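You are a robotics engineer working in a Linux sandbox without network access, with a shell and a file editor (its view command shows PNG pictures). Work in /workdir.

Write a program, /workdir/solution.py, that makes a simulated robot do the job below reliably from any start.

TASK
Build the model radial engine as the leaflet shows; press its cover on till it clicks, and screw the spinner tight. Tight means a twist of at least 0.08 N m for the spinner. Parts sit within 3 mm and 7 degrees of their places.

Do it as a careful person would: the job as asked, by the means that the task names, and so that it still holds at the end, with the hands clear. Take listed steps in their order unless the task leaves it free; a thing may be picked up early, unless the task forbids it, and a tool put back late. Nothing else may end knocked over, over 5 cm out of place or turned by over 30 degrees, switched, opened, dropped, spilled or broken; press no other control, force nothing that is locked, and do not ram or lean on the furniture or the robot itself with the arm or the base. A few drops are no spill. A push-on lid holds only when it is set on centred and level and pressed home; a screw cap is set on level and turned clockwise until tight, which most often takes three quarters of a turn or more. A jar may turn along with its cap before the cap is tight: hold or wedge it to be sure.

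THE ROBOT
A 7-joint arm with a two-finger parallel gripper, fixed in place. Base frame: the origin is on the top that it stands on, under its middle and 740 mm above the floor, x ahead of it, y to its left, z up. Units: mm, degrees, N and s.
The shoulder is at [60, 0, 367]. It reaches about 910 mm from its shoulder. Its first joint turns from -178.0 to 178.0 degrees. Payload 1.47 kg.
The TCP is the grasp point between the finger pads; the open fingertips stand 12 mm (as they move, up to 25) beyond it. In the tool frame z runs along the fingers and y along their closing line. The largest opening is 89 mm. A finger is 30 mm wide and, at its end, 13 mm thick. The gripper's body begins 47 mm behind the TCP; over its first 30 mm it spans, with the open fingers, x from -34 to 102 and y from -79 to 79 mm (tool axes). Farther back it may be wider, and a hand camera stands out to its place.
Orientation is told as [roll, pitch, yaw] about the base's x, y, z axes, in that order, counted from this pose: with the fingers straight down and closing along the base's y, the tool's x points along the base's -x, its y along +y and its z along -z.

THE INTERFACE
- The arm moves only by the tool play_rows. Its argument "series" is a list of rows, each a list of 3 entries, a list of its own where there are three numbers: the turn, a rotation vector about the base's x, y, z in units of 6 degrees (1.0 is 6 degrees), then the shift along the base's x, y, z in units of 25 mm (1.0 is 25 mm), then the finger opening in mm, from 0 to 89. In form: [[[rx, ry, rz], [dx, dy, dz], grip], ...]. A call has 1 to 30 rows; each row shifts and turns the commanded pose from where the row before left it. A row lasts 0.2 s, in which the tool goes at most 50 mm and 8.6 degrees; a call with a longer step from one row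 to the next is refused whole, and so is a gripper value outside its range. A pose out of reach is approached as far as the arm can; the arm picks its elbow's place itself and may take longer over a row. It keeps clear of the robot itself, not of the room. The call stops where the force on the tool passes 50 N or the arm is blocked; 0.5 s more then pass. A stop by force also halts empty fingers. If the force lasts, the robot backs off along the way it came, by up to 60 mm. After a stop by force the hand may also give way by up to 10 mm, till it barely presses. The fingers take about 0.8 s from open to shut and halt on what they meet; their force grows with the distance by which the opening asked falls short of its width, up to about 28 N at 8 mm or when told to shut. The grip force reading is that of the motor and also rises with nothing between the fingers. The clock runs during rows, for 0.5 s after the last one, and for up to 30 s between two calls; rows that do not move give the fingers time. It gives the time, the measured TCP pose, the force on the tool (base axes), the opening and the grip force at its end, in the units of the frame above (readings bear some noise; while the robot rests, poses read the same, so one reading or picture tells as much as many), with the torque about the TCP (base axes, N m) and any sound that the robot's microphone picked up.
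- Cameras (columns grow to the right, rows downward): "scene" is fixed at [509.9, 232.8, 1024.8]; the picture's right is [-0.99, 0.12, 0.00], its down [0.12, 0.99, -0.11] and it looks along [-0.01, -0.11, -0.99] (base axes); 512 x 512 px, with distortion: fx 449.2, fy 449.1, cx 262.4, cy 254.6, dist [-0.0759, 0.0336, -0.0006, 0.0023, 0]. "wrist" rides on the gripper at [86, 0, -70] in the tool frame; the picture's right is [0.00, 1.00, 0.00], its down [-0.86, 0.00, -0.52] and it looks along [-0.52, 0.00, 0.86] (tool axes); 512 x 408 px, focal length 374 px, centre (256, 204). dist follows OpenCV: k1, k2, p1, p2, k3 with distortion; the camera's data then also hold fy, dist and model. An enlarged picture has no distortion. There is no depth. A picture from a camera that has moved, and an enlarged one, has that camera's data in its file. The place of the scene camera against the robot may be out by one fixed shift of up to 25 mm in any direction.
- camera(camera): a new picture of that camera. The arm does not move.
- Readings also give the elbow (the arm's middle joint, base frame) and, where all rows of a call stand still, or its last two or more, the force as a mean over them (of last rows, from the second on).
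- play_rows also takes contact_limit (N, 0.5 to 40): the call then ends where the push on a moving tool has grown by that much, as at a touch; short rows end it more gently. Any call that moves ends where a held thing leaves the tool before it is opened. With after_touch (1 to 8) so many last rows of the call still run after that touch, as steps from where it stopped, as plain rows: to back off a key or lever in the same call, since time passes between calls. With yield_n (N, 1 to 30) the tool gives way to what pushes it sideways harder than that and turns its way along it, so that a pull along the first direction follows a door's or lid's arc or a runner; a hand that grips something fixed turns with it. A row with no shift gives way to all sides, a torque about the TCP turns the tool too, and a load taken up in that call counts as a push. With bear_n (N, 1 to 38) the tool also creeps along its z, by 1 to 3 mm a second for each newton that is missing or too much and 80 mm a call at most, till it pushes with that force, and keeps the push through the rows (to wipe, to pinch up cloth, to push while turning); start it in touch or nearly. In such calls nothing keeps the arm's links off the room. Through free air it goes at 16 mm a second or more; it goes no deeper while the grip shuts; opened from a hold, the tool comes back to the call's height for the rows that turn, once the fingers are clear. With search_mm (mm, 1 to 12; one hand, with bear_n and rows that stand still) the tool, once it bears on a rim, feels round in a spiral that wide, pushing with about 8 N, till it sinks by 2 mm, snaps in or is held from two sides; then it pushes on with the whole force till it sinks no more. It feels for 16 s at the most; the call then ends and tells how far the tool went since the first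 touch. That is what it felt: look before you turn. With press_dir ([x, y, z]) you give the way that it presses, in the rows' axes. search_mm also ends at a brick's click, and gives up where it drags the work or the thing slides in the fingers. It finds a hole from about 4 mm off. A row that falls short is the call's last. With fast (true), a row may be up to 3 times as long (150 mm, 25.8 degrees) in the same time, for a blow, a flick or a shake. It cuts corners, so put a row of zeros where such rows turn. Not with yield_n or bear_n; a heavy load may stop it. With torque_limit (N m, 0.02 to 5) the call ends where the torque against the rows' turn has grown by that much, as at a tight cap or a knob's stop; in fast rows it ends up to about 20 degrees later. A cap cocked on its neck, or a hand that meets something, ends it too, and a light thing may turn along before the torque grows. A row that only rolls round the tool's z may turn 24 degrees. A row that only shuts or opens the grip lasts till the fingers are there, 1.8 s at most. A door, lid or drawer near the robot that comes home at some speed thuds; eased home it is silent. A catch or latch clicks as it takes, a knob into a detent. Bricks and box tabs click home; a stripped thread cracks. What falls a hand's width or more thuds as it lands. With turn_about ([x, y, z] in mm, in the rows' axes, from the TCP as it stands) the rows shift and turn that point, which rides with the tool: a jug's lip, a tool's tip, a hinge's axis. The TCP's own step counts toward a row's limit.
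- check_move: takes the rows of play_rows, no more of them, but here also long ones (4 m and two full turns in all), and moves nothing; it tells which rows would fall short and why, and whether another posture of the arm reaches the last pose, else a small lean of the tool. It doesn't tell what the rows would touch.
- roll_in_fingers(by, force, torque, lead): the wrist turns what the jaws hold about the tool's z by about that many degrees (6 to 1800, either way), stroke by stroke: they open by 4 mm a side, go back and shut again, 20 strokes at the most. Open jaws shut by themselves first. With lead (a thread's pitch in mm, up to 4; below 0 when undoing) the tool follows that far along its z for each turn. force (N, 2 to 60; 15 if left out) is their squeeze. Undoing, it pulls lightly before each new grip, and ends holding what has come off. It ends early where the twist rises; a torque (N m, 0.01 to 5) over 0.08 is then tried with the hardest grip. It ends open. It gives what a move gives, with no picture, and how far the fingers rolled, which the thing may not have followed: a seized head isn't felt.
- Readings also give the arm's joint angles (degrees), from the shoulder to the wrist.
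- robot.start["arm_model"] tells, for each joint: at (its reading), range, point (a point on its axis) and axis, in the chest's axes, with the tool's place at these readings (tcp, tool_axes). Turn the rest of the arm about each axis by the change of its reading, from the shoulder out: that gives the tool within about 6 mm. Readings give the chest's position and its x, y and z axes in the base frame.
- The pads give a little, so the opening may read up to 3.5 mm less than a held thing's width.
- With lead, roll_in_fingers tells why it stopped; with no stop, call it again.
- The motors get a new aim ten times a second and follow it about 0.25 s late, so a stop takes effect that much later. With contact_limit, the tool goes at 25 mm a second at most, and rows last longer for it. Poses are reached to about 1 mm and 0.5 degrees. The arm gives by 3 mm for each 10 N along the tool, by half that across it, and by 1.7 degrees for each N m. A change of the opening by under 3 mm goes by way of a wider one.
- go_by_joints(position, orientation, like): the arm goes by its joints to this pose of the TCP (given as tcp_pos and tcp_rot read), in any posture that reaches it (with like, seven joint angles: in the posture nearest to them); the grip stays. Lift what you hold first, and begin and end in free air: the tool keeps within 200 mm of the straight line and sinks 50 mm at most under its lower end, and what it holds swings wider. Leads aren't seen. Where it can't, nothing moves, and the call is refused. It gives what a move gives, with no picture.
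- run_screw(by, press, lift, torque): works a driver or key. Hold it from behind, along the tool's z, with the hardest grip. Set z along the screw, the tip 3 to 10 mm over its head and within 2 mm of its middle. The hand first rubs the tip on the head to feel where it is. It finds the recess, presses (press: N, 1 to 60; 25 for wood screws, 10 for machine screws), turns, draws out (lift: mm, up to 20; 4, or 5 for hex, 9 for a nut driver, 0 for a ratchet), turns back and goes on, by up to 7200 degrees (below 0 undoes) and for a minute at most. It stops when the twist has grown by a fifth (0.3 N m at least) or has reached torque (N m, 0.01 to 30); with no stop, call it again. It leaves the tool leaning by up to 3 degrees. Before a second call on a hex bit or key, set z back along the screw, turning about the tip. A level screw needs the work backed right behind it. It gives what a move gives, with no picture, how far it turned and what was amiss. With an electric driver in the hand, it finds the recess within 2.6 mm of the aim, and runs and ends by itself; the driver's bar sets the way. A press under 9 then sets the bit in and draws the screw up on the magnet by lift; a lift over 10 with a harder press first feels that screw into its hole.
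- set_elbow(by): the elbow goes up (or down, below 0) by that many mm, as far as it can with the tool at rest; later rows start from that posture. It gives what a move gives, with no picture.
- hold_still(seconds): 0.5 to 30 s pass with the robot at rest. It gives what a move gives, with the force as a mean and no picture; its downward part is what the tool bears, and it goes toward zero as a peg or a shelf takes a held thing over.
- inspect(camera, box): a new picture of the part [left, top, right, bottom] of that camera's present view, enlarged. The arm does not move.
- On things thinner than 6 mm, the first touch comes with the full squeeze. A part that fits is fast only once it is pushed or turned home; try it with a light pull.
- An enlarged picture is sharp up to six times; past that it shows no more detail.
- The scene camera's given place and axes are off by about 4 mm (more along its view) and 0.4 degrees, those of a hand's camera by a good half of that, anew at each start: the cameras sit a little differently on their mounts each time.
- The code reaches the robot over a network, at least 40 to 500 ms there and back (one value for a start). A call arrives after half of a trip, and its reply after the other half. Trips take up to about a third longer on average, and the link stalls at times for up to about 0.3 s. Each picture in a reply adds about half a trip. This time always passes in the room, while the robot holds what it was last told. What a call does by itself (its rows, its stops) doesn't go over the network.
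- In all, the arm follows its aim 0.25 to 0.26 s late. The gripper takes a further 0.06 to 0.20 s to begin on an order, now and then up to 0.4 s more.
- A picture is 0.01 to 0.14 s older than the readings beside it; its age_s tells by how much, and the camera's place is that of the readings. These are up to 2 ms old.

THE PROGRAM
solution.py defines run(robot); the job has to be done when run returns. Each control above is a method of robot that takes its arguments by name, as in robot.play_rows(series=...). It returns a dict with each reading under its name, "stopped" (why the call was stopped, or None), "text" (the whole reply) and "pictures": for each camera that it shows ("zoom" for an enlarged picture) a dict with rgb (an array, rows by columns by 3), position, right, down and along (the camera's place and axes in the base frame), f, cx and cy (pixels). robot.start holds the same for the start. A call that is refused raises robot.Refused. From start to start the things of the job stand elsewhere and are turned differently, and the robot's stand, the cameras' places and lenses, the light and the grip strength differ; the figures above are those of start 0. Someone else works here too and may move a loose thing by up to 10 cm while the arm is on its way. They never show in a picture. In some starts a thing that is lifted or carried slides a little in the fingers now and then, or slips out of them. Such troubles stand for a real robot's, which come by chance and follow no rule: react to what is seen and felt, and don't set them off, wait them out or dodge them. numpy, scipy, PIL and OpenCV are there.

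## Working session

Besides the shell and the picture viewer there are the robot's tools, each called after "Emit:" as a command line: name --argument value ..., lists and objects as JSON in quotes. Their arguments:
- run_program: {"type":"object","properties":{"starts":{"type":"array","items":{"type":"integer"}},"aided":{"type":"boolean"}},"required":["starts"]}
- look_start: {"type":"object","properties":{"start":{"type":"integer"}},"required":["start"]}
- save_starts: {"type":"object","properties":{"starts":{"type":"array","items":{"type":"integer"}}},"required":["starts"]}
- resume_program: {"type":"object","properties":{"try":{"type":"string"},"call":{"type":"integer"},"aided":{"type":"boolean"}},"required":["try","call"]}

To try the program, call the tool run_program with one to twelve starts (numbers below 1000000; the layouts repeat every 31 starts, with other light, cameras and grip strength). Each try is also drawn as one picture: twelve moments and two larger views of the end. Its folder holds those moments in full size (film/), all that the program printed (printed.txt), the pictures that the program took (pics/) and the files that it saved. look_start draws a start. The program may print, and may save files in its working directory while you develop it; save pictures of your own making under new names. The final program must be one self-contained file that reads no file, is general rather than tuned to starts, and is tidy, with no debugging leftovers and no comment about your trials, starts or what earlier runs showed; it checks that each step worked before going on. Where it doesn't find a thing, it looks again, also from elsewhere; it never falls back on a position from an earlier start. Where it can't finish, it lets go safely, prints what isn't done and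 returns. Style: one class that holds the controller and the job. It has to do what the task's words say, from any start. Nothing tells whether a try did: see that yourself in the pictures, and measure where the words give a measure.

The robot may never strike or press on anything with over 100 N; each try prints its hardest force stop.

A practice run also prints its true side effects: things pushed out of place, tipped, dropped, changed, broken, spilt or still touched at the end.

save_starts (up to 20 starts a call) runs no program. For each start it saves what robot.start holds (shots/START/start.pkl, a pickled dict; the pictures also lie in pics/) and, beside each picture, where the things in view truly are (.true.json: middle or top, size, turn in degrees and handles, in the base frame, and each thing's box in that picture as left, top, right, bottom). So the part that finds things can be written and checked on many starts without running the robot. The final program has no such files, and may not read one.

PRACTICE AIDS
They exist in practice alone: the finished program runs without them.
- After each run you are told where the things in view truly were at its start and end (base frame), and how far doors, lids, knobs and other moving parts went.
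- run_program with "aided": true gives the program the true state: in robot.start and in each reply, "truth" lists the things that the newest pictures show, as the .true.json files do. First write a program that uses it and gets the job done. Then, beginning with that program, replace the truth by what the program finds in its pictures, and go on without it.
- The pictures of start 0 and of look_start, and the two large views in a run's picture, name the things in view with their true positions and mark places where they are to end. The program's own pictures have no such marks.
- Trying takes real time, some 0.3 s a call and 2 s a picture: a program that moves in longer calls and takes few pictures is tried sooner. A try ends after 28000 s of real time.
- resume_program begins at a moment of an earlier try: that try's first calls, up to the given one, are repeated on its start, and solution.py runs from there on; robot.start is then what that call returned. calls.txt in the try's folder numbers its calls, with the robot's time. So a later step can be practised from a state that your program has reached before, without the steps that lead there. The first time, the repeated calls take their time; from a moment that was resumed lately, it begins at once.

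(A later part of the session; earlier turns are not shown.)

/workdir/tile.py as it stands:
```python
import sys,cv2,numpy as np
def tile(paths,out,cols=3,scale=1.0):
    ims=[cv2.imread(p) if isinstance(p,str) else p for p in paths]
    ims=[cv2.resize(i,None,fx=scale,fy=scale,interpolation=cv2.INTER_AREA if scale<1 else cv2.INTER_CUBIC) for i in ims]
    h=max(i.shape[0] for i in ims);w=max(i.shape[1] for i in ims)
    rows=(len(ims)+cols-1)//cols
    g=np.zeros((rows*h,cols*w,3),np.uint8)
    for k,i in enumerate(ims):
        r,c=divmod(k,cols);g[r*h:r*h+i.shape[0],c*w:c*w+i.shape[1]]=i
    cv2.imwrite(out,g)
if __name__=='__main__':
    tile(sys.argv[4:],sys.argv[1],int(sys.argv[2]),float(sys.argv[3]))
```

```bash
cd /workdir; cat src/e_find.py src/f_grasp.py
```

```text
# ---------------------------------------------------------------- finding loose parts
# Plans are pictures of the mat's plane with 1 mm cells; columns run along the mat's x, rows along its y.

PLAN_X, PLAN_Y = np.arange(-200.0, 330.0), np.arange(-410.0, 410.0)
PLAN = np.dstack([*np.meshgrid(PLAN_X, PLAN_Y), np.zeros((len(PLAN_Y), len(PLAN_X)))])


def off_mat(points):
    """How far points, given in the mat's frame, lie outside the mat (below 0: inside)."""
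    x, y = points[..., 0], points[..., 1]
    return np.maximum.reduce([MAT_X[0] - x, x - MAT_X[1], MAT_Y[0] - y, y - MAT_Y[1]])


def ramp(value, low, high):
    return np.clip((value - low) / (high - low), 0, 1).astype(np.float32)


def backdrop(tone, zone):
    """The slowly changing colour that most of the zone has."""
    small, zone = tone[::4, ::4], zone[::4, ::4]
    colour = plain = np.median(small[zone], axis=0) if zone.any() else np.zeros(3, np.float32)
    for _ in range(6):
        change = small - colour
        weight = (zone & (np.abs(change.mean(2)) < 0.13) & (change.std(2) < 0.035)).astype(np.float32)
        colour = ((cv2.GaussianBlur(small * weight[..., None], (0, 0), 4) + 1e-4 * plain)
                  / (cv2.GaussianBlur(weight, (0, 0), 4)[..., None] + 1e-4))
    return cv2.resize(colour.astype(np.float32), tone.shape[1::-1])


def make_plan(views, mat):
    """Maps of the plan: which view shows a cell best, and how much the cell stands out from mat and table."""
    rgb, odd = np.zeros(PLAN.shape, np.float32), np.zeros(PLAN.shape[:2], np.float32)
    source, margin, outside = np.zeros(odd.shape, int), np.zeros(odd.shape), off_mat(PLAN)
    for number, view in enumerate(views):
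        flat, inside = plane_picture(view, mat, PLAN_X, PLAN_Y)
        tone = np.log(cv2.medianBlur(flat, 5).astype(np.float32) + 20)
        strange = np.ones(odd.shape, np.float32)
        for zone, near, limit in ((outside < -3, outside < 5, 0.5), ((outside > 3) & (outside < 45), outside > -5, 0.3)):
            change = tone - backdrop(tone, zone & inside)
            strange[near] = np.minimum(strange, ramp(np.abs(change.mean(2)) + 2.5 * change.std(2), limit / 2, limit))[near]
        depth = ndimage.distance_transform_edt(np.pad(inside, 1))[1:-1, 1:-1]
        better = depth > margin
        rgb[better], odd[better], source[better], margin[better] = flat[better], strange[better], number, depth[better]
    light, window = np.log(rgb.mean(2) + 20), np.ones((7, 7))
    busy = ramp(cv2.dilate(light, window) - cv2.erode(light, window), 0.2, 0.5)
    red, green, blue = np.moveaxis(cv2.blur(rgb, (3, 3)) + 5, -1, 0)
    solid = np.where(abs(outside) < 4, cv2.morphologyEx(odd, cv2.MORPH_OPEN, np.ones((4, 4))), odd)
    solid[:, odd.mean(0) > 0.85] = 0
    return Record(source=source, odd=odd, cues={
        "solid": solid, "busy": cv2.morphologyEx(solid * busy, cv2.MORPH_CLOSE, np.ones((3, 3))),
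        "warm": solid * ramp(red / blue, 1.35, 1.7), "red": solid * ramp(red / green, 1.5, 2.0),
        "blue": solid * ramp(blue / green, 1.15, 1.35), "pale": solid * ramp(np.minimum(red, blue), 60, 100)})


def find_leaflet(plan, mat):
    """The leaflet's frame: under the middle of its lower edge, with x pointing the way it leans."""
    grid = np.dstack([*np.meshgrid(np.arange(-100, 101.0), np.arange(-250, 251.0)), np.zeros((501, 201))])
    marks = cv2.morphologyEx(plan.odd, cv2.MORPH_CLOSE, np.ones((9, 9))) * (PLAN_X > MAT_X[1] + 5)
    best = (-1.0, None)
    for yaw in range(-16, 17):
        x, y, _ = np.moveaxis(apply(turn(-Z * yaw), grid), -1, 0)
        stencil = np.where((x > 0) & (abs(y) < LEAFLET_HALF), 1.0, -1.0) * ((abs(x) < 20) & (abs(y) < LEAFLET_HALF + 25))
        score = cv2.filter2D(marks, -1, stencil.astype(np.float32), borderType=cv2.BORDER_CONSTANT) / (40 * LEAFLET_HALF)
        cell = np.unravel_index(score.argmax(), score.shape)
        if score.max() > best[0]:
            best = (score.max(), mat @ shift(PLAN[cell] - Z * MAT_TOP) @ turn(Z * yaw))
    return best[1] if best[0] > 0.4 else None


def shadow_on_plan(points, view, mat):
    """The plan's cells (column, row) at which a view shows these points."""
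    eye, points = apply(inverse(mat), view.eye), apply(inverse(mat), points)
    return (eye + (points - eye) * eye[2] / (eye[2] - points[..., 2:]))[..., :2] - PLAN[0, 0, :2]


def painted(size, triangles):
    mask = np.zeros(size, np.uint8)
    for corners in np.rint(triangles * 8).astype(np.int32):
        cv2.fillConvexPoly(mask, corners, 1, shift=3)
    return mask


def spots(cue, part, count):
    """The places (cell, turn in degrees) where the part's top view covers most of the cue and little lies round it."""
    half = int(part.radius) + 8
    yaws = np.arange(0, 180, 300 / part.radius) if part.period in (180, 360) else [0]
    scores = []
    for yaw in yaws:
        inner = painted((2 * half + 1,) * 2, apply(turn(Z * yaw), part.rough.triangles)[..., :2] + half)
        outer = cv2.dilate(inner, np.ones((15, 15))) - cv2.dilate(inner, np.ones((7, 7)))
        scores.append(cv2.filter2D(cue, -1, inner / inner.sum() - 0.7 * outer / outer.sum(), borderType=cv2.BORDER_CONSTANT))
    score = np.max(scores, axis=0) * (off_mat(PLAN) < 90)
    found = []
    while len(found) < count and score.max() > 0.2:
        cell = np.unravel_index(score.argmax(), score.shape)
        found.append((cell, yaws[np.argmax([s[cell] for s in scores])], float(score[cell])))
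        cv2.circle(score, (int(cell[1]), int(cell[0])), int(np.clip(part.radius, 14, 24)), 0, -1)
    return found


def sunk(part, pose, mat):
    """How far the part reaches below the mat or the table (below 0: it is above them)."""
    points = apply(inverse(mat) @ pose, part.model.points)
    return float(np.max(np.minimum(-off_mat(points) * 3, 0).clip(-MAT_TOP) - points[:, 2]))


def resting_poses(part, place, eye, mat, yaw=None):
    """Ways for a part that is seen at place from eye to lie on the mat, on the table or across the mat's edge."""
    local = apply(inverse(mat), place)
    outside = off_mat(local)
    outward = unit([off_mat(local + d) - off_mat(local - d) for d in (8 * X, 8 * Y)] + [0]) @ mat[:3, :3].T
    stances = [(0, MAT_TOP + height) for height in {0, part.raised} if outside < 10] + [(0, 0)] * int(outside > -5)
    if -8 < outside < part.radius + 8:
        stances += [(part.tilt * share, 0) for share in (0.3, 0.55, 0.8, 1)]
    step = np.clip(200 / part.radius, 2, 15)
    poses = []
    for rest in part.rests:
        rolled = not part.period and abs(rest[2, 2]) < 0.5
        yaws = np.arange(0, 360 if rolled else part.period or 1, step)
        if yaw is not None:
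            yaws = yaws[abs(wrap(yaws - yaw, 180)) < 2.1 * step]
        for spin, (tilt, floor) in itertools.product(yaws, stances):
            if not (rolled and tilt):
                pose = shift(place) @ turn(np.cross(Z, outward) * tilt) @ turn(Z * spin) @ rest @ shift(-part.middle)
                rise = floor - apply(pose, part.rough.points)[:, 2].min()
                poses.append(shift((eye - place) / (eye - place)[2] * rise) @ pose)
    return poses


def locate(part, place, views, mat, yaw=None, span=9, keep=4):
    """The best pose of a lying part near place in these views, and its match."""
    guesses = resting_poses(part, place, views[0].eye, mat, yaw)
    centre = apply(guesses[0], part.middle)
    cell = np.clip(part.radius / 25, 0.7, 1.2)
    belief = np.diag([0, 0, 1, 0.1, 0.1, 0]) if len(views) == 1 else np.diag([0, 0, 0.1, 0.01, 0.01, 0])
    fits = [fit(part.model, pose, views, prior=(pose, belief)) for pose in search(part.rough, guesses, views, centre, span, cell, keep)]
    return max(fits, key=lambda entry: entry[1] - 0.01 * abs(sunk(part, entry[0], mat) + part.raised))


def find_parts(views, plan, mat, known, wanted):
    """Loose parts in the survey's views. known: (pose, shape) of other things; wanted: (part, count) pairs."""
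    free = np.ones(plan.odd.shape, np.float32)

    def explain(pose, model):
        cell = np.clip(np.rint(apply(inverse(mat), pose[:3, 3]) - PLAN[0, 0]).astype(int)[1::-1], 0, np.array(free.shape) - 1)
        triangles = shadow_on_plan(apply(pose, model.triangles), views[plan.source[tuple(cell)]], mat)
        free[cv2.dilate(painted(free.shape, triangles), np.ones((7, 7))) > 0] = 0

    for pose, model in known:
        explain(pose, model)
    items = []
    for part, count in wanted:
        found = []
        for cell, yaw, score in spots(plan.cues[part.cue] * free, part, count + (5 if part.radius < 15 else 2)):
            yaw = yaw + heading(mat[:3, 0]) if part.name in ("cylinder", "propeller") else None
            pose, match = locate(part, apply(mat, PLAN[cell]), [views[plan.source[cell]]], mat, yaw)
            found.append(Record(part=part, pose=pose, match=match, score=score, studied=False))
        found.sort(key=lambda item: 0.25 * (item.pose[2, 2] < 0.5) - item.match - item.score)
        chosen = []
        for item in found:
            middle = apply(item.pose, part.middle)
            if len(chosen) < count and all(distance(middle, apply(other.pose, part.middle)) > min(part.radius, 20) for other in chosen):
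                explain(item.pose, part.model)
                chosen.append(item)
        items += chosen
    return items
# ---------------------------------------------------------------- choosing grasps


def pinch(centre, yaws, width, depths, cost=0.0, offsets=(0, -5, 5, -9, 9), roll=0):
    """Ways to pinch a part at centre, along its y turned by each yaw. depths: how far the fingertips may reach past
    centre, best first; offsets: where centre may lie across the pads."""
    return [Record(frame=shift(centre) @ turn(Z * yaw) @ turn(X * roll), width=width, depths=depths, offsets=offsets, cost=cost)
            for yaw in yaws]


def pinches_of(name):
    both, around = (0, 180), range(0, 360, 15)

    def lugs(radius, width, offsets, cost):
        return [p for side in (1, -1) for p in pinch((side * radius, 0, 6), both, width, (4.3, 2.8, 1.3), cost, offsets)]

    def wall(radius, height, width, depths):
        return [p for a in range(0, 360, 15) for p in pinch(level(a) * radius + Z * height, (a - 90, a + 90), width, depths, 1.0, (0,))]

    def gear(width):
        faces = [p for roll in (90, -90) for p in pinch(Z * 5, (0,), 10.0, (width / 2 - 2,), 1.0, roll=roll)]
        return pinch(Z * 5, around, width, (3.3, 1.8, 0.3, -1.2)) + faces

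    if name == "exhaust ring":
        return lugs(57, 12.0, (-6, 6, -9, 9, 0), 0.0) + wall(40.2, 6, 11.3, (4.3, 2.8))
    if name == "ignition ring":
        across = pinch(Z * 4, [a + b for a in both for b in range(-45, 46, 15)], 76.0, (2.6, 1.4, 0.4))
        return across + lugs(47, 12.4, (-8, 8, -11, 11), 0.8) + wall(33.4, 4.5, 9.2, (2.6, 1.4))
    if name == "cylinder":
        return (pinch((5, 0, 10), both, 19.9, (7, 5.5, 4), offsets=(0, -3, 3, -7, 7))
                + pinch((0.2, 0, 13), (90, 270), 54.4, (10, 7, 4), 1.0, (0, -4, 4))
                + [p for roll in (90, -90) for p in pinch((5, 0, 10.5), both, 21.0, (7, 4), 1.5, (0, -5, 5), roll)])
    if name == "cover":
        pins = [p for a in (0, 120, 240) for p in pinch(level(a) * PIN_CIRCLE + Z * 17, range(0, 360, 30), 5.1, (5, 3), 2.0, (0, -9, 9))]
        return pinch(Z * 6, around, 59.7, (2.7, 1.5, 0.3)) + pins
    if name == "housing":
        return pinch(Z * 7, around, 58.8, (4.5, 3, 1.5, 0))
    if name == "propeller":
        return pinch(Z * 5.5, [a + b for a in both for b in (0, -12, 12)], 23.9, (3.8, 2.3, 0.8))
    if name == "hub plate":
        return pinch(Z * 2, around, 25.8, (1.0, 0.4))
    if name == "spinner":
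        return pinch(Z * 7, around, 25.9, (5.3, 3.8, 2.3))
    return gear(13.5 if name == "small gear" else 18.3)


@functools.lru_cache(maxsize=None)
def grasps_of(name):
    """Every grasp of a part: the hand's pose in the part's frame, the width between the pads, and a cost."""
    poses, widths, costs = [], [], []
    pitches = np.array([turn(Y * pitch) @ FINGERS_DOWN for pitch in range(0, 360, 10)])
    for way in pinches_of(name):
        for (rank, depth), (order, offset) in itertools.product(enumerate(way.depths), enumerate(way.offsets)):
            poses.append(way.frame @ pitches @ shift(-offset, 0, depth - fingertip(way.width)))
            widths += [way.width] * len(pitches)
            costs += [way.cost + 0.25 * rank + 0.3 * ((order + 1) // 2)] * len(pitches)
    return np.concatenate(poses), np.array(widths), np.array(costs)


def fouls(part, grasp, width):
    """Whether the closing fingers meet the part anywhere but at the pinch."""
    x, y, z = apply(inverse(grasp), part.model.points).T
    return bool(np.any((abs(x) < 16) & (z < fingertip(width) + 0.8) & (abs(y) > width / 2 + 0.5) & (abs(y) < width / 2 + 19)))


def squeeze_cost(maps, hand, width, opening, overhang=False):
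    """How hemmed in the hand is; infinite where it would touch. maps: heights widened by a little, more, and most."""
    points = hand_points(round(width), round(opening))
    gap = hand_clearance(maps[0], hand, points, overhang)
    if gap < 0.8:
        return np.inf
    return sum(cost for heights, cost in zip(maps[1:], (1.2, 0.3)) if hand_clearance(heights, hand, points, overhang) < 0.8)


def margin_maps(heights):
    return [widened(heights, by) for by in (1, 3, 6)]


def approach_of(part, pose, hand, maps):
    """Where the hand waits before it goes in along its fingers: clear of the robot's stand, also with the part."""
    points = np.vstack([hand_points(0, 60), apply(inverse(hand) @ pose, part.rough.points)])
    for back in (45, 70, 95):
        hover = shift(Z * LIFT) @ hand @ shift(-Z * back)
        if strain(hover) < np.inf and hand_clearance(maps[2], hover, points) > 3:
            return hover
    return None


def picks(part, pose, maps, others):
    """The grasps that the arm can take on a lying part, about cheapest first; others: the maps without that part."""
    poses, widths, costs = grasps_of(part.name)
    hands = pose @ poses
    lean = np.degrees(np.arccos(np.clip(-hands[:, 2, 2], -1, 1)))
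    least = np.where((lean < 66) & (abs(hands[:, 2, 1]) < 0.6), costs + (lean / 45) ** 2, np.inf)
    for k in np.argsort(least)[:np.isfinite(least).sum()]:
        hand, width = hands[k], widths[k]
        cost = costs[k] + strain(hand)
        if cost == np.inf or fouls(part, poses[k], width):
            continue
        squeeze, opening = min((squeeze_cost(others, hand, width, min(width + gap, FULL_OPENING), True) + extra, min(width + gap, FULL_OPENING))
                               for gap, extra in ((11, 0.0), (6, 0.6)))
        if squeeze == np.inf or hand_clearance(others[0], shift(Z * LIFT) @ hand, hand_points(round(width), round(opening)), True) < 0:
            continue
        if (hover := approach_of(part, pose, hand, maps)) is not None:
            yield Record(grasp=poses[k], width=width, opening=opening, hover=hover, cost=cost + squeeze, least=least[k])


def best_berth(berths, grasp, width, maps):
    """The best of some (part's pose, cost) for setting down a part that is held by grasp; gives (cost, pose)."""
    best = (np.inf, None)
    for cost, k in sorted((cost + strain(pose @ grasp), k) for k, (pose, cost) in enumerate(berths)):
        if cost >= best[0]:
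            break
        cost += squeeze_cost(maps, berths[k][0] @ grasp, width, min(width + RELEASE, FULL_OPENING))
        if cost < best[0] and strain(shift(Z * 70) @ berths[k][0] @ grasp) < np.inf:
            best = (cost, berths[k][0])
    return best


def free_spots(part, heights, mat):
    """Up to three well separated places on the mat with most room round them, at an easy reach."""
    cells = apply(mat, PLAN[::4, ::4])
    column, row = np.moveaxis(np.clip(np.rint(cells[..., :2]).astype(int) + 1000, 0, 1999), -1, 0)
    room = 4 * ndimage.distance_transform_edt(widened(heights, 2)[row, column] < MAT_TOP + 1)
    reach = np.linalg.norm((cells - SHOULDER)[..., :2], axis=2)
    score = np.minimum(room - part.radius, 50) - 0.15 * np.maximum(abs(reach - 480) - 100, 0)
    score[(room < part.radius + 5) | (off_mat(PLAN[::4, ::4]) > -min(part.radius, 45) - 15)] = -np.inf
    found = []
    while len(found) < 3 and score.max() > -np.inf:
        found.append(cells[np.unravel_index(score.argmax(), score.shape)])
        score[np.linalg.norm(cells - found[-1], axis=2) < 90] = -np.inf
    return found


def staging_berths(part, pose, grasp, places):
    """Poses in which the part, held by grasp, can be let go on the mat so that it ends nearer to upright, or at least
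    in the open. It may be let go tilted as long as it falls the right way."""
    axis, berths = grasp[:3, 1], []
    for rest in part.rests:
        flat, remaining = rest[:3, :3] @ axis, angle(rest[:3, 2], Z)
        if abs(flat[2]) > 0.1 or remaining > angle(pose[:3, 2], Z) + 40:
            continue
        for tilt in np.arange(-3, 4) / 3 * (part.topple if remaining < 1 else 10):
            lying = turn(flat * tilt) @ rest
            if not 0.4 < -(lying @ grasp)[2, 2]:
                continue
            lying = shift(-apply(lying, part.middle)) @ lying
            lying = shift(Z * (0.3 - apply(lying, part.model.points)[:, 2].min())) @ lying
            cost = 3 + remaining / 20 + (tilt / 20) ** 2
            berths += [(shift(place) @ turn(Z * yaw) @ lying, cost + 0.2 * k) for k, place in enumerate(places) for yaw in range(0, 360, 20)]
    return berths


def plan_grasp(item, seats, heights, others, mat):
    """The best way to take a part to one of its seats, or else to a place on the mat from where that is easier."""
    maps, others = margin_maps(heights), margin_maps(others)
    best, options = Record(cost=np.inf), []
    upright = angle(item.pose[:3, 2], Z) < 60
    for pick in picks(item.part, item.pose, maps, others):
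        if pick.least >= min(best.cost, 4) and (best.cost < 4 or len(options) > 150):
            break
        options.append(pick)
        if upright and pick.cost < best.cost:
            cost, seat = best_berth(seats, pick.grasp, pick.width, others)
            if pick.cost + cost < best.cost:
                best = Record(pick=pick, berth=seat, final=True, cost=pick.cost + cost)
    if best.cost > 4:
        places = free_spots(item.part, others[0], mat)
        for pick in sorted(options, key=lambda option: option.cost):
            berths = [b for b in staging_berths(item.part, item.pose, pick.grasp, places) if pick.cost + b[1] < best.cost]
            cost, berth = best_berth(berths, pick.grasp, pick.width, others)
            if pick.cost + cost < best.cost:
                best = Record(pick=pick, berth=berth, final=False, cost=pick.cost + cost)
    return best
```

```bash
cd /workdir; cat src/m_job.py; cat t3.py; cat dev.py
```

```text
# ---------------------------------------------------------------- the job


class Trouble(Exception):
    """A step did not work; the hand is still under control."""


class EngineBuilder:
    def __init__(self, robot):
        self.robot = robot
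        self.kit = build_kit()
        self.case = shape(crankcase_solids(), 2.5)
        self.note(robot.start)
        self.aim, self.opening = self.hand, FULL_OPENING
        self.lens = robot.start["pictures"]["wrist"]
        self.mount = inverse(self.hand) @ camera_pose(self.lens)
        self.camera_error = np.zeros(6)
        self.mat = self.engine = self.leaflet = self.held = None
        self.loose, self.built = [], []

    # ---- moving

    def note(self, reply):
        self.reply, self.hand = reply, pose_of(reply["tcp_pos"], reply["tcp_rot"])
        return reply

    def play(self, poses, **options):
        """Run the hand through the poses; gives the reason if it was stopped on the way."""
        for first in range(0, len(poses), 30):
            rows = []
            for pose in poses[first:first + 30]:
                rows.append([(rotvec_between(self.aim, pose) / 6).tolist(), ((pose - self.aim)[:3, 3] / 25).tolist(),
                             float(self.opening)])
                self.aim = pose
            reply = self.note(self.robot.play_rows(series=rows, **options))
            reason = reply["stopped"] or ("out of reach" in reply["text"] and "out of reach")
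            if reason:
                self.aim = self.hand
                return reason
        return None

    def glide(self, poses):
        """A move through free air, ending at rest."""
        reason = self.play(poses + poses[-1:])
        if reason:
            raise Trouble(f"the arm was stopped ({reason})")
        self.aim = nudged(self.aim, 0.5 * np.r_[(self.hand - self.aim)[:3, 3], rotvec_between(self.aim, self.hand)])

    def carried_points(self):
        points = hand_points(round(self.opening), round(self.opening) + 10)
        return points if self.held is None else np.vstack([points, apply(self.held.pose, self.held.part.rough.points)])

    def travel(self, goal):
        """Up, round the base at a height that clears everything, and down to the goal."""
        start, end = polar(self.aim), polar(goal)
        end[1] = start[1] + wrap(end[1] - start[1])
        heights, points = widened(self.heights(), 8), self.carried_points()
        way = np.linspace(start, end, 25)
        lift = np.array([25 - hand_clearance(heights, from_polar(q), points) for q in way])
        if distance(self.aim[:2, 3], goal[:2, 3]) > 8 or np.linalg.norm(rotvec_between(self.aim, goal)) > 8:
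            way[:, 2] = np.maximum(way[:, 2], (way[:, 2] + lift).max())
        corners = [self.aim] + [from_polar(q) for q in way] + [goal]
        cost = [max(distance(a[:3, 3], b[:3, 3]) / 36, np.linalg.norm(rotvec_between(a, b)) / 7.5) + 1e-6
                for a, b in zip(corners, corners[1:])]
        marks = np.r_[0, np.cumsum(cost)]
        stations = np.vstack([start, way, end])
        stops = np.r_[np.linspace(0, marks[-1], int(marks[-1]) + 2)[1:-1], max(marks[-1] - 0.2, 0.8 * marks[-1]), marks[-1]]
        self.glide([from_polar([np.interp(s, marks, column) for column in stations.T]) for s in np.sort(stops)])

    def set_posture(self, goal):
        """Go by the joints, high over the table, so that the elbow ends up on top."""
        self.glide(line(self.aim, shift(Z * max(340 - self.aim[2, 3], 0)) @ self.aim, 30))
        _, bearing, _, _, _, spin = polar(goal)
        orientation = Rotation.from_matrix((goal @ FINGERS_DOWN)[:3, :3]).as_euler("xyz", degrees=True)
        self.note(self.robot.go_by_joints(position=goal[:3, 3].tolist(), orientation=orientation.tolist(),
                                          like=[bearing, -10, 0, 125, 0, 55, 180 - spin]))
        self.aim = goal

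    def fixtures(self):
        placed = [(self.engine, self.case), (self.mat, FRAME)] + [(self.engine @ item.pose, item.part.model) for item in self.built]
        return placed + [(self.leaflet, LEAFLET)]

    def heights(self, without=None):
        loose = [(item.pose, item.part.model) for item in self.loose if item is not without]
        return height_map([(self.mat, MAT)] + self.fixtures() + loose)

    # ---- looking

    def photo(self, box):
        picture = self.robot.inspect(camera="wrist", box=[int(v) for v in box])["pictures"]["zoom"]
        return make_view(picture, self.camera_error, finger_faces(self.hand, self.reply["width"]))

    def close_up(self, centre, radius):
        """An enlarged picture of the ball round centre."""
        local = apply(inverse(self.hand @ self.mount), centre)
        size = np.array(self.lens["rgb"].shape[1::-1])
        middle = local[:2] / local[2] * self.lens["f"] + (self.lens["cx"], self.lens["cy"])
        span = size * np.clip(2 * radius * self.lens["f"] / local[2] / size[1], 1 / 6, 1)
        corner = np.clip(middle - span / 2, 0, size - span)
        return self.photo(np.r_[corner, corner + span])

    def sighting(self, target, way, slant, reach, above=10.0):
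        """The hand's pose with the camera at reach from target, on its side toward the heading way,
        slant degrees off the vertical; the target shows that many degrees above the picture's middle."""
        ray = self.mount[:3, :3] @ apply(turn(X * above), Z)
        pitch = np.degrees(np.arctan2(-ray[0], ray[2])) - slant
        hand = turn(Z * (way + 180)) @ turn(Y * pitch) @ FINGERS_DOWN
        return shift(target - apply(hand, self.mount[:3, 3] + ray * reach)) @ hand

    def find_engine(self):
        """Find the mat, then the crankcase on it, and with that the hand camera's place on its mount."""
        size = self.robot.start["pictures"]["scene"]["rgb"].shape[1::-1]
        scene = self.robot.inspect(camera="scene", box=[0, 0, *size])["pictures"]["zoom"]
        frame, score = find_mat([make_view(scene)])
        centre = apply(frame, Z * CASE_TOP)
        bearing = heading(centre - SHOULDER)
        self.set_posture(self.sighting(centre, bearing, 5, 330))
        view = self.close_up(centre, 125)
        guesses = [frame @ turn(Z * (quarter + off)) for quarter in range(0, 360, 90) for off in range(-6, 7, 3)]
        fits = [fit(self.case, pose, [view], prior=(pose, UPRIGHT)) for pose in search(self.case, guesses, [view], centre, 50, 1.5)]
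        self.engine, match = max(fits, key=lambda entry: entry[1])
        self.mat, self.leaflet = self.engine, self.engine @ shift(200, 0, -MAT_TOP)
        centre, pictures = apply(self.engine, Z * CASE_TOP), [view.picture]
        for way, slant, reach in ((-100, 30, 200), (-30, 40, 170), (30, 10, 190), (100, 30, 220)):
            self.travel(self.sighting(centre, bearing + way, slant, reach))
            pictures.append(self.close_up(centre, 68).picture)
        self.engine, self.camera_error, match = calibrate(self.case, self.engine, pictures, self.camera_error)
        self.mat = self.engine

    def survey(self):
        """Look over the mat and the table round it, strip by strip, for the leaflet and the parts still to be built in."""
        along = self.mat[:3, 1] * np.sign(self.mat[:3, 1] @ (self.mat[:3, 3] - SHOULDER))
        views = []
        for strip, slant in ((-1, 20), (0, 3), (1, -5)):
            self.travel(self.sighting(apply(self.mat, X * 25) + along * 255 * strip, heading(along), slant, 440))
            views += [self.photo((left, 0, left + 351, 280)) for left in (0, 161)]
        plan = make_plan(views, self.mat)
        if (leaflet := find_leaflet(plan, self.mat)) is not None:
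            self.leaflet = leaflet
        built = [item.part.name for item in self.built]
        wanted = [(part, ORDER.count(name) - built.count(name)) for name, part in self.kit.items()]
        self.loose = find_parts(views, plan, self.mat, self.fixtures() + [(np.eye(4), STAND)], [w for w in wanted if w[1]])

    def forget(self, item):
        self.loose = [other for other in self.loose if other is not item]

    def viewpoints(self, target, reach):
        """Two hand poses from which the camera sees target from well apart."""
        heights, points, bearing = widened(self.heights(), 8), self.carried_points(), heading(target - SHOULDER)
        options = []
        for way, slant, above in itertools.product(range(-150, 151, 30), (-25, -10, 5, 20, 35), (10, -3)):
            hand = self.sighting(target, bearing + way, slant, reach, above)
            ray = unit(apply(hand, self.mount[:3, 3]) - target)
            cost = strain(hand) + (slant / 50) ** 2 + 0.2 * (above < 0)
            if (cost < np.inf and hand_clearance(heights, hand, points) > 25
                    and clearance(heights, target + ray * np.arange(35, reach, 4)[:, None], True) > 0):
                options.append((cost, hand, ray))
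        pairs = [(a[0] + b[0] + np.linalg.norm(rotvec_between(a[1], b[1])) / 150 + max(30 - angle(a[2], b[2]), 0) / 4, a[1], b[1])
                 for a, b in itertools.combinations(sorted(options, key=lambda option: option[0])[:40], 2)]
        if not pairs:
            raise Trouble("no clear view")
        hands = min(pairs, key=lambda pair: pair[0])[1:]
        return sorted(hands, key=lambda hand: np.linalg.norm(rotvec_between(self.aim, hand)))

    def study(self, item):
        """Measure a loose part from two sides; false if it is not there."""
        part, centre = item.part, apply(item.pose, item.part.middle)
        item.views = []
        for hand in self.viewpoints(centre, max(185, 3.2 * part.radius)):
            self.travel(hand)
            item.views.append(self.close_up(centre, part.radius + 14))
        yaw = heading(item.pose[:3, 0]) if part.name in ("cylinder", "propeller") else None
        item.pose, item.match = locate(part, centre, item.views, self.mat, yaw, keep=6)
        item.studied = item.match > 0.2
        return item.studied

    # ---- handling

    def set_fingers(self, opening, rows=1):
        self.opening = float(np.clip(opening, 0, FULL_OPENING))
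        self.play([self.aim] * rows)

    def seats(self, part):
        """Poses (with a cost) in which a part may be let go in the engine."""
        cover = next((item.pose for item in self.built if item.part.name == "cover"), np.eye(4))
        if part.name == "cylinder":
            places = [turn(Z * 360 * k / 7) @ shift(50.4, 0, SLOT_FLOOR) for k in range(7)]
        elif part.name == "small gear":
            places = [shift(apply(cover, level(120 * k) * PIN_CIRCLE) * (1, 1, 0) + Z * COVER_TOP) for k in range(3)]
        else:
            places = [shift(Z * SEAT_HEIGHT[part.name]) @ turn(Z * 90 * (part.period == 180))]
        taken = [item.pose[:3, 3] for item in self.built if item.part is part]
        places = [place for place in places if all(distance(place[:3, 3], other) > 8 for other in taken)]
        drops = (0, 3, 6, 9, 11) if part.name == "large gear" else (0,)
        return [(self.engine @ place @ shift(Z * drop) @ turn(Z * yaw), drop / 10)
                for place in places for yaw in range(0, 360, part.period or 15) for drop in drops]

    def pick_up(self, item, pick):
        """Go in round the part, close and lift."""
        part = item.part
        self.opening = pick.opening
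        self.travel(pick.hover)
        view = self.close_up(apply(item.pose, part.middle), part.radius + 10)
        pose, match = fit(part.model, item.pose, [view], (0.6, 0.3, 0.15), (item.pose, np.diag([1, 1, 30, 3, 3, 0.3])))
        if match < 0.15:
            item.studied = False
            raise Trouble(f"the {part.name} is not where it was")
        hand = fit(part.model, item.pose, item.views + [view], (0.4, 0.2, 0.15))[0] @ pick.grasp
        near = hand @ shift(-Z * 16)
        stopped = self.play(line(self.aim, near, 5) + line(near, hand, 2.5) + [hand], contact_limit=6)
        if stopped:
            item.studied = False
            self.play(line(self.aim, pick.hover, 10))
            raise Trouble(f"the fingers met something at the {part.name}")
        self.set_fingers(pick.width - 10, 2)
        self.held = Record(part=part, pose=inverse(self.hand) @ hand @ inverse(pick.grasp), width=pick.width)
        self.forget(item)
        raised = shift(Z * LIFT) @ hand
        self.glide(line(self.aim, raised, 4) + line(raised, pick.hover, 12))

    def holding(self):
        return -4.5 < self.reply["width"] - self.held.width < 3

    def measure_held(self):
        """Where the part sits in the fingers, from a picture."""
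        held = self.held
        if not self.holding():
            raise Trouble(f"the {held.part.name} is not in the fingers")
        expected = self.hand @ held.pose
        view = self.close_up(apply(expected, held.part.middle), held.part.radius + 6)
        axes = self.hand[:3, :3]
        belief = np.zeros((6, 6))
        belief[:3, :3], belief[3:, 3:] = axes @ np.diag([0.3, 3, 1.5]) @ axes.T, axes @ np.diag([1, 0.1, 1]) @ axes.T
        pose, held.match = fit(held.part.model, expected, [view], prior=(expected, belief))
        held.pose = inverse(self.hand) @ pose

    def refit_engine(self):
        """The crankcase has some play in its frame: measure where it stands now."""
        view = self.close_up(apply(self.engine, Z * 60), 62)
        rigid = [(np.eye(4), self.case)] + [(item.pose, item.part.model) for item in self.built if item.part.name == "cover"]
        covering = [apply(self.engine @ item.pose, item.part.model.triangles) for item in self.built if item.part.name != "cover"]
        if self.held is not None:
            covering.append(apply(self.hand @ self.held.pose, self.held.part.model.triangles))
        view.hiding = np.vstack([view.hiding] + covering)
        self.engine, match = fit(joined(rigid), self.engine, [view], (0.8, 0.4, 0.2, 0.15), (self.engine, UPRIGHT))
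        return match

    def lower_onto(self, target, entry):
        """Lower the held part, slowly where it enters (at that height) and arrives; gives how far it stopped short."""
        def hand(height):
            return shift(Z * (height - target[2, 3])) @ target @ inverse(self.held.pose)

        levels = [max(entry - 4, target[2, 3] + 3), target[2, 3] + 3, target[2, 3] - 0.8]
        poses = [self.aim]
        for height, step in zip(levels, (1.5, 5, 1.2)):
            poses += line(poses[-1], hand(height), step)
        self.play(poses[1:], contact_limit=6)
        return (self.hand @ self.held.pose)[2, 3] - target[2, 3]

    def let_go(self):
        """Open the fingers and take them straight up, clear of the part."""
        self.set_fingers(self.held.width + RELEASE, 2)
        self.held = None
        self.glide(line(self.aim, shift(Z * 12) @ self.aim, 4) + line(shift(Z * 12) @ self.aim, shift(Z * 45) @ self.aim, 15))

    def stage(self, berth):
        """Set the held part down on the mat, to take it anew."""
        part = self.held.part
        self.travel(shift(Z * 20) @ berth @ inverse(self.held.pose))
        self.measure_held()
        self.lower_onto(berth, berth[2, 3] + 8)
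        self.let_go()
        self.loose.append(Record(part=part, pose=berth, studied=False))

    def build_in(self, berth):
        """Take the held part to its seat, push it home and let go."""
        part, seat = self.held.part, inverse(self.engine) @ berth
        entry = MAT_TOP + ENTRY_HEIGHT.get(part.name, SHAFT_TOP)

        def above():
            return shift(Z * (entry + 7 - berth[2, 3])) @ self.engine @ seat @ inverse(self.held.pose)

        self.travel(above())
        self.measure_held()
        self.refit_engine()
        self.glide(line(self.aim, above(), 5))
        short = self.lower_onto(self.engine @ seat, entry)
        if part.name == "cover":
            self.press_cover()
        if part.name == "spinner":
            self.screw_spinner()
        self.let_go()
        self.check_seat(part, seat)

    def press_cover(self):
        self.play([self.aim] * 20, bear_n=30, press_dir=[0, 0, -1])
        self.aim = self.hand

    def screw_spinner(self):
        raise Trouble("spinner")

    def check_seat(self, part, seat):
        seat = shift(Z * (SEAT_HEIGHT[part.name] - seat[2, 3])) @ seat
        expected = self.engine @ seat
        view = self.close_up(apply(expected, part.middle), part.radius + 10)
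        view.hiding = np.vstack([view.hiding] + [apply(pose, model.triangles) for pose, model in self.fixtures()[:-1]])
        pose, match = fit(part.model, expected, [view], prior=(expected, np.diag([3, 3, 0.3, 0.3, 0.3, 0.05])))
        self.built.append(Record(part=part, pose=inverse(self.engine) @ pose if part.name == "cover" else seat))

    def fetch(self, name):
        """Build in one part of that name."""
        part = self.kit[name]
        for _ in range(6):
            candidates = [item for item in self.loose if item.part is part]
            if not candidates:
                self.survey()
                continue
            item = max(candidates, key=lambda entry: (entry.pose[2, 2] > 0.9, -abs(distance(entry.pose[:2, 3], SHOULDER[:2]) - 480)))
            if not item.studied and not self.study(item):
                self.forget(item)
                continue
            plan = plan_grasp(item, self.seats(part), self.heights(), self.heights(item), self.mat)
            if plan.cost == np.inf:
                raise Trouble(f"no grasp for the {name}")
            self.pick_up(item, plan.pick)
            if plan.final:
                self.build_in(plan.berth)
                return
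            self.stage(plan.berth)
        raise Trouble(f"the {name} is not built in")

    def build(self):
        self.find_engine()
        self.survey()
        for name in ORDER:
            self.fetch(name)
from dev import *
import sys,os
class R: pass
def offline(s):
    r=R(); r.start=pickle.load(open(f'shots/{s}/start.pkl','rb')); j=EngineBuilder(r)
    E,V,j.camera_error=load_survey(s); j.engine=j.mat=E
    f=f'/tmp/surv{s}.pkl'
    if not os.path.exists(f):
        p=make_plan(V,E); j.leaflet=find_leaflet(p,E)
        L=find_parts(V,p,E,j.fixtures()+[(np.eye(4),STAND)],[(k,ORDER.count(k.name)) for k in j.kit.values()])
        pickle.dump((j.leaflet,[(i.part.name,i.pose) for i in L]),open(f,'wb'))
    j.leaflet,L=pickle.load(open(f,'rb')); j.loose=[Record(part=j.kit[n],pose=p) for n,p in L]
    for i in j.loose:
        if i.part.name!='hub plate': i.pose=shift(Z*min(sunk(i.part,i.pose,E),1.5))@i.pose
    return j
if __name__=='__main__':
  for s in map(int,sys.argv[1:]):
    j=offline(s); print('start',s)
    for name in ORDER:
        part=j.kit[name]
        for k in range(4):
            item=max([i for i in j.loose if i.part is part],key=lambda e:(e.pose[2,2]>0.9,-abs(distance(e.pose[:2,3],SHOULDER[:2])-480)))
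            t=time.time(); p=plan_grasp(item,j.seats(part),j.heights(),j.heights(item),j.mat); t=time.time()-t
            if p.cost==np.inf: print('  NONE',name,ps(item.pose),round(t,1)); j.forget(item); break
            if p.cost>2 or t>3 or len(sys.argv)==2: print(f"  {name} r{polar(item.pose)[0]:.0f} tilt{angle(item.pose[:3,2],Z):.0f} {'final' if p.final else 'STAGE'} cost {p.cost:.1f} ({p.pick.cost:.1f}) w{p.pick.width} o{p.pick.opening-p.pick.width:.0f}",polar(item.pose@p.pick.grasp)[3:].round(),polar(p.berth@p.pick.grasp).round(),f"tilt {angle(p.berth[:3,2],Z):.0f} t{t:.1f}")
            if p.final:
                seat=inverse(j.engine)@p.berth; seat[2,3]=SEAT_HEIGHT[name]
                j.built.append(Record(part=part,pose=seat)); j.forget(item); break
            b=turn(swing(p.berth[:3,2],Z),apply(p.berth,part.middle))@p.berth if p.berth[2,2]>.6 else p.berth
            item.pose=shift(Z*sunk(part,b,j.mat))@b
import json,glob,pickle,numpy as np,cv2,time
np.set_printoptions(precision=2,suppress=True,linewidth=150)
for f in sorted(glob.glob('/workdir/src/[a-y]_*.py')): exec(compile(open(f).read(),f,'exec'))
from tile import tile
def draw(model,pose,view,col=(0,255,255),im=None,up=1):
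    if im is None: im=cv2.resize(view.rgb[:,:,::-1],None,fx=up,fy=up,interpolation=cv2.INTER_CUBIC).copy()
    i=outline(model,apply(inverse(pose),view.eye)); P=apply(pose,model.points[i])
    if view.hiding is not None: P=P[~hidden(view.eye,P,view.hiding)]
    for u,v in (project(view,P)+.5)*up-.5: cv2.circle(im,(int(u*16),int(v*16)),12,col,-1,cv2.LINE_AA,4)
    return im
def ps(p): return f"{p[:3,3]} yaw {heading(p[:3,0]):.2f} tilt {angle(p[:3,2],Z):.2f}"
def fit_dims(make,dims,pose,pics,error,free_pose=range(6),free_cam=False,sigmas=(1.2,.8,.5,.3,.2,.12,.12),fixed=()):
    dims=dict(dims); names=[k for k in dims if k not in fixed]; d0=dict(dims); n=len(names)
    for sigma in sigmas:
      for rep in range(2):
        m=make(**dims); D=[]
        for k in names:
            m2=make(**{**dims,k:dims[k]+.002}); dist,j=cKDTree(np.c_[m2.points,np.abs(m2.tangents)]).query(np.c_[m.points,np.abs(m.tangents)]); D.append((m2.points[j]-m.points)/.002*(dist<.02)[:,None])
        D=np.array(D).reshape(n,len(m.points),3); tree=cKDTree(m.points)
        E=[find_edges(m,pose,make_view(p,error),3*sigma) for p in pics]; I=[tree.query(e.points)[1] for e in E]; base=[e.points.copy() for e in E]
        dd=np.zeros(n)
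        for it in range(4):
            lhs=np.diag(np.r_[np.full(6,.01),np.full(3,.01),np.full(3,1),np.full(n,.3)]); rhs=np.zeros(12+n); W=[];M=[]
            for e,i,b,p in zip(E,I,base,pics):
                v=make_view(p,error); e.points=b+np.einsum('k,kij->ij',dd,D[:,i])
                miss,w,P,g=edge_terms(e,pose,v,sigma)
                rows=np.c_[g,np.radians(np.cross(P-pose[:3,3],g)),-g@v.axes.T,np.radians(np.cross(P-v.eye,g))@v.axes.T,np.einsum('kij,ij->ik',D[:,i],g@pose[:3,:3])]
                t=w/(4*sigma)**2; lhs+=rows.T@(rows*t[:,None]); rhs+=rows.T@(t*miss); W.append(w); M.append(miss)
            fr=list(free_pose)+(list(range(6,12)) if free_cam else [])+list(range(12,12+n))
            s=np.zeros(12+n); s[fr]=np.linalg.solve(lhs[np.ix_(fr,fr)],rhs[fr])
            pose=nudged(pose,s[:6]); error=error+s[6:12]; dd+=s[12:]
        for k,x in zip(names,dd): dims[k]+=x
    print(ps(pose),'err',error,'match',np.array([w.mean() for w in W]),'rms',np.sqrt(np.average(np.concatenate(M)**2,weights=np.concatenate(W))).round(3)); print({k:round(float(v),2) for k,v in dims.items()})
    return dims,pose,error
def load_pic(png):
    d=json.load(open(png[:-4]+'.json')); d={k:(np.array(v) if isinstance(v,list) else v) for k,v in d.items()}
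    d['rgb']=cv2.imread(png)[:,:,::-1].copy(); return d
def load_survey(s):
    r=sorted(glob.glob(f'/workdir/runs/00[89]_start{s}'))[-1]; st=pickle.load(open(r+'/state.pkl','rb'))
    return st['engine'],[make_view(load_pic(p),st['err']) for p in sorted(glob.glob(r+'/pics/*zoom.png'))[-6:]],st['err']
SURV=[1,2,3,4,7,9,10,11,12,13,15]
```

View /workdir/start0/pics/000_scene.png

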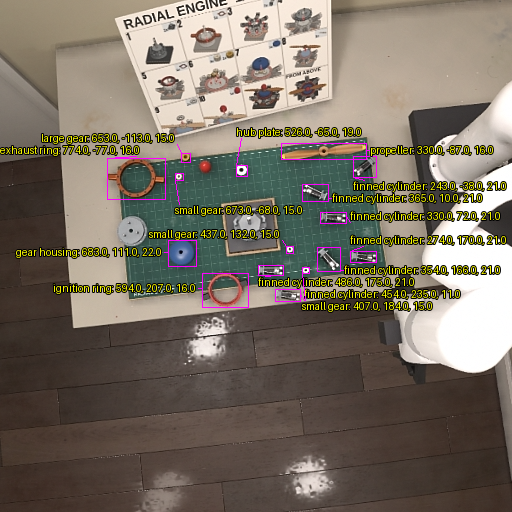

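```bash
cd /workdir; cat mk.sh; cat dbg1.py; ls; ls runs; cat tile.py; cat shots/0/pics/000_scene.true.json | head -60
```

```text
#!/bin/bash
python3 - "$@" <<'P'
import sys,glob
parts=[open(f).read().strip('\n') for f in sorted(glob.glob('/workdir/src/[a-y]_*.py'))+sys.argv[1:]]
out=''
for p in parts:
    out+=('' if not out else '\n\n' if p.startswith('    ') else '\n\n\n')+p
open('/workdir/solution.py','w').write(out+'\n')
P
python3 -c "compile(open('/workdir/solution.py').read(),'s','exec')"; wc -l /workdir/solution.py
import time
np.set_printoptions(precision=2,suppress=True,linewidth=150)
def run(robot):
    t=time.time()
    j=EngineBuilder(robot); j.find_engine(); print(time.time()-t,j.reply['t']); j.survey_views(); print(time.time()-t,j.reply['t'],j.reply['joint angles'])
    import pickle; pickle.dump(dict(engine=j.engine,err=j.camera_error),open('state.pkl','wb'))
base.py
cal0.py
dbg1.py
dev.py
e1.py
e2.py
m1.py
m2.py
mk.sh
pics
runs
shots
solution.py
src
start0
t1.py
t2.py
t3.py
tile.py
002_start7
003_start7
004_start7
005_start7
006_start7
007_start7
008_start11
008_start2
009_start1
009_start10
009_start12
009_start13
009_start15
009_start3
009_start4
009_start7
009_start9
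import sys,cv2,numpy as np
def tile(paths,out,cols=3,scale=1.0):
    ims=[cv2.imread(p) if isinstance(p,str) else p for p in paths]
    ims=[cv2.resize(i,None,fx=scale,fy=scale,interpolation=cv2.INTER_AREA if scale<1 else cv2.INTER_CUBIC) for i in ims]
    h=max(i.shape[0] for i in ims);w=max(i.shape[1] for i in ims)
    rows=(len(ims)+cols-1)//cols
    g=np.zeros((rows*h,cols*w,3),np.uint8)
    for k,i in enumerate(ims):
        r,c=divmod(k,cols);g[r*h:r*h+i.shape[0],c*w:c*w+i.shape[1]]=i
    cv2.imwrite(out,g)
if __name__=='__main__':
    tile(sys.argv[4:],sys.argv[1],int(sys.argv[2]),float(sys.argv[3]))
{"time_s": 0.0, "things": [{"name": "exhaust ring", "centre": [774.0, -77.0, 16.0], "size": [136.0, 92.0, 12.0], "yaw": 169.0, "tilt": 0, "foot_top_z": [10.0, 22.0], "box": [107, 158, 165, 199]}, {"name": "finned cylinder", "centre": [486.0, 175.0, 21.0], "size": [55.0, 22.0, 22.0], "yaw": 170.0, "tilt": 0, "foot_top_z": [10.0, 32.0], "box": [258, 265, 283, 275]}, {"name": "finned cylinder", "centre": [243.0, -38.0, 21.0], "size": [55.0, 22.0, 22.0], "yaw": 33.0, "tilt": 0, "foot_top_z": [10.0, 32.0], "box": [353, 156, 376, 177]}, {"name": "finned cylinder", "centre": [454.0, 235.0, 11.0], "size": [55.0, 22.0, 22.0], "yaw": 164.0, "tilt": 0, "foot_top_z": [0.0, 22.0], "box": [275, 289, 300, 301]}, {"name": "finned cylinder", "centre": [354.0, 166.0, 21.0], "size": [55.0, 22.0, 22.0], "yaw": 123.0, "tilt": 0, "foot_top_z": [10.0, 32.0], "box": [317, 247, 340, 271]}, {"name": "finned cylinder", "centre": [365.0, 10.0, 21.0], "size": [55.0, 22.0, 22.0], "yaw": -29.0, "tilt": 0, "foot_top_z": [10.0, 32.0], "box": [302, 184, 328, 201]}, {"name": "finned cylinder", "centre": [330.0, 72.0, 21.0], "size": [55.0, 22.0, 22.0], "yaw": 167.0, "tilt": 0, "foot_top_z": [10.0, 32.0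], "box": [320, 212, 346, 223]}, {"name": "finned cylinder", "centre": [274.0, 170.0, 21.0], "size": [55.0, 22.0, 22.0], "yaw": 166.0, "tilt": 0, "foot_top_z": [10.0, 32.0], "box": [350, 251, 376, 262]}, {"name": "ignition ring", "centre": [594.0, 207.0, 16.0], "size": [108.0, 76.0, 12.0], "yaw": -167.0, "tilt": 15, "foot_top_z": [-3.0, 35.0], "box": [202, 273, 248, 307]}, {"name": "large gear", "centre": [653.0, -113.0, 15.0], "size": [19.0, 19.0, 10.0], "yaw": -135.0, "tilt": 0, "foot_top_z": [10.0, 20.0], "box": [181, 153, 190, 162]}, {"name": "small gear", "centre": [407.0, 184.0, 15.0], "size": [14.0, 14.0, 10.0], "yaw": 51.0, "tilt": 0, "foot_top_z": [10.0, 20.0], "box": [302, 267, 309, 273]}, {"name": "small gear", "centre": [437.0, 132.0, 15.0], "size": [14.0, 14.0, 10.0], "yaw": 147.0, "tilt": 0, "foot_top_z": [10.0, 20.0], "box": [286, 246, 293, 253]}, {"name": "small gear", "centre": [673.0, -68.0, 15.0], "size": [14.0, 14.0, 10.0], "yaw": -165.0, "tilt": 0, "foot_top_z": [10.0, 20.0], "box": [175, 173, 183, 180]}, {"name": "gear housing", "centre": [683.0, 111.0, 22.0], "size": [59.0, 58.0, 23.0], "yaw": 90.0, "tilt": 0, "foot_top_z": [10.0, 33.0], "box": [168, 240, 196, 266]}, {"name": "propeller", "centre": [330.0, -87.0, 16.0], "size": [200.0, 24.0, 11.0], "yaw": 180.0, "tilt": 0, "foot_top_z": [10.0, 21.0], "box": [281, 143, 366, 159]}, {"name": "hub plate", "centre": [526.0, -65.0, 19.0], "size": [26.0, 26.0, 4.0], "yaw": 180.0, "tilt": 0, "foot_top_z": [17.0, 21.0], "box": [236, 165, 247, 176]}]}
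```

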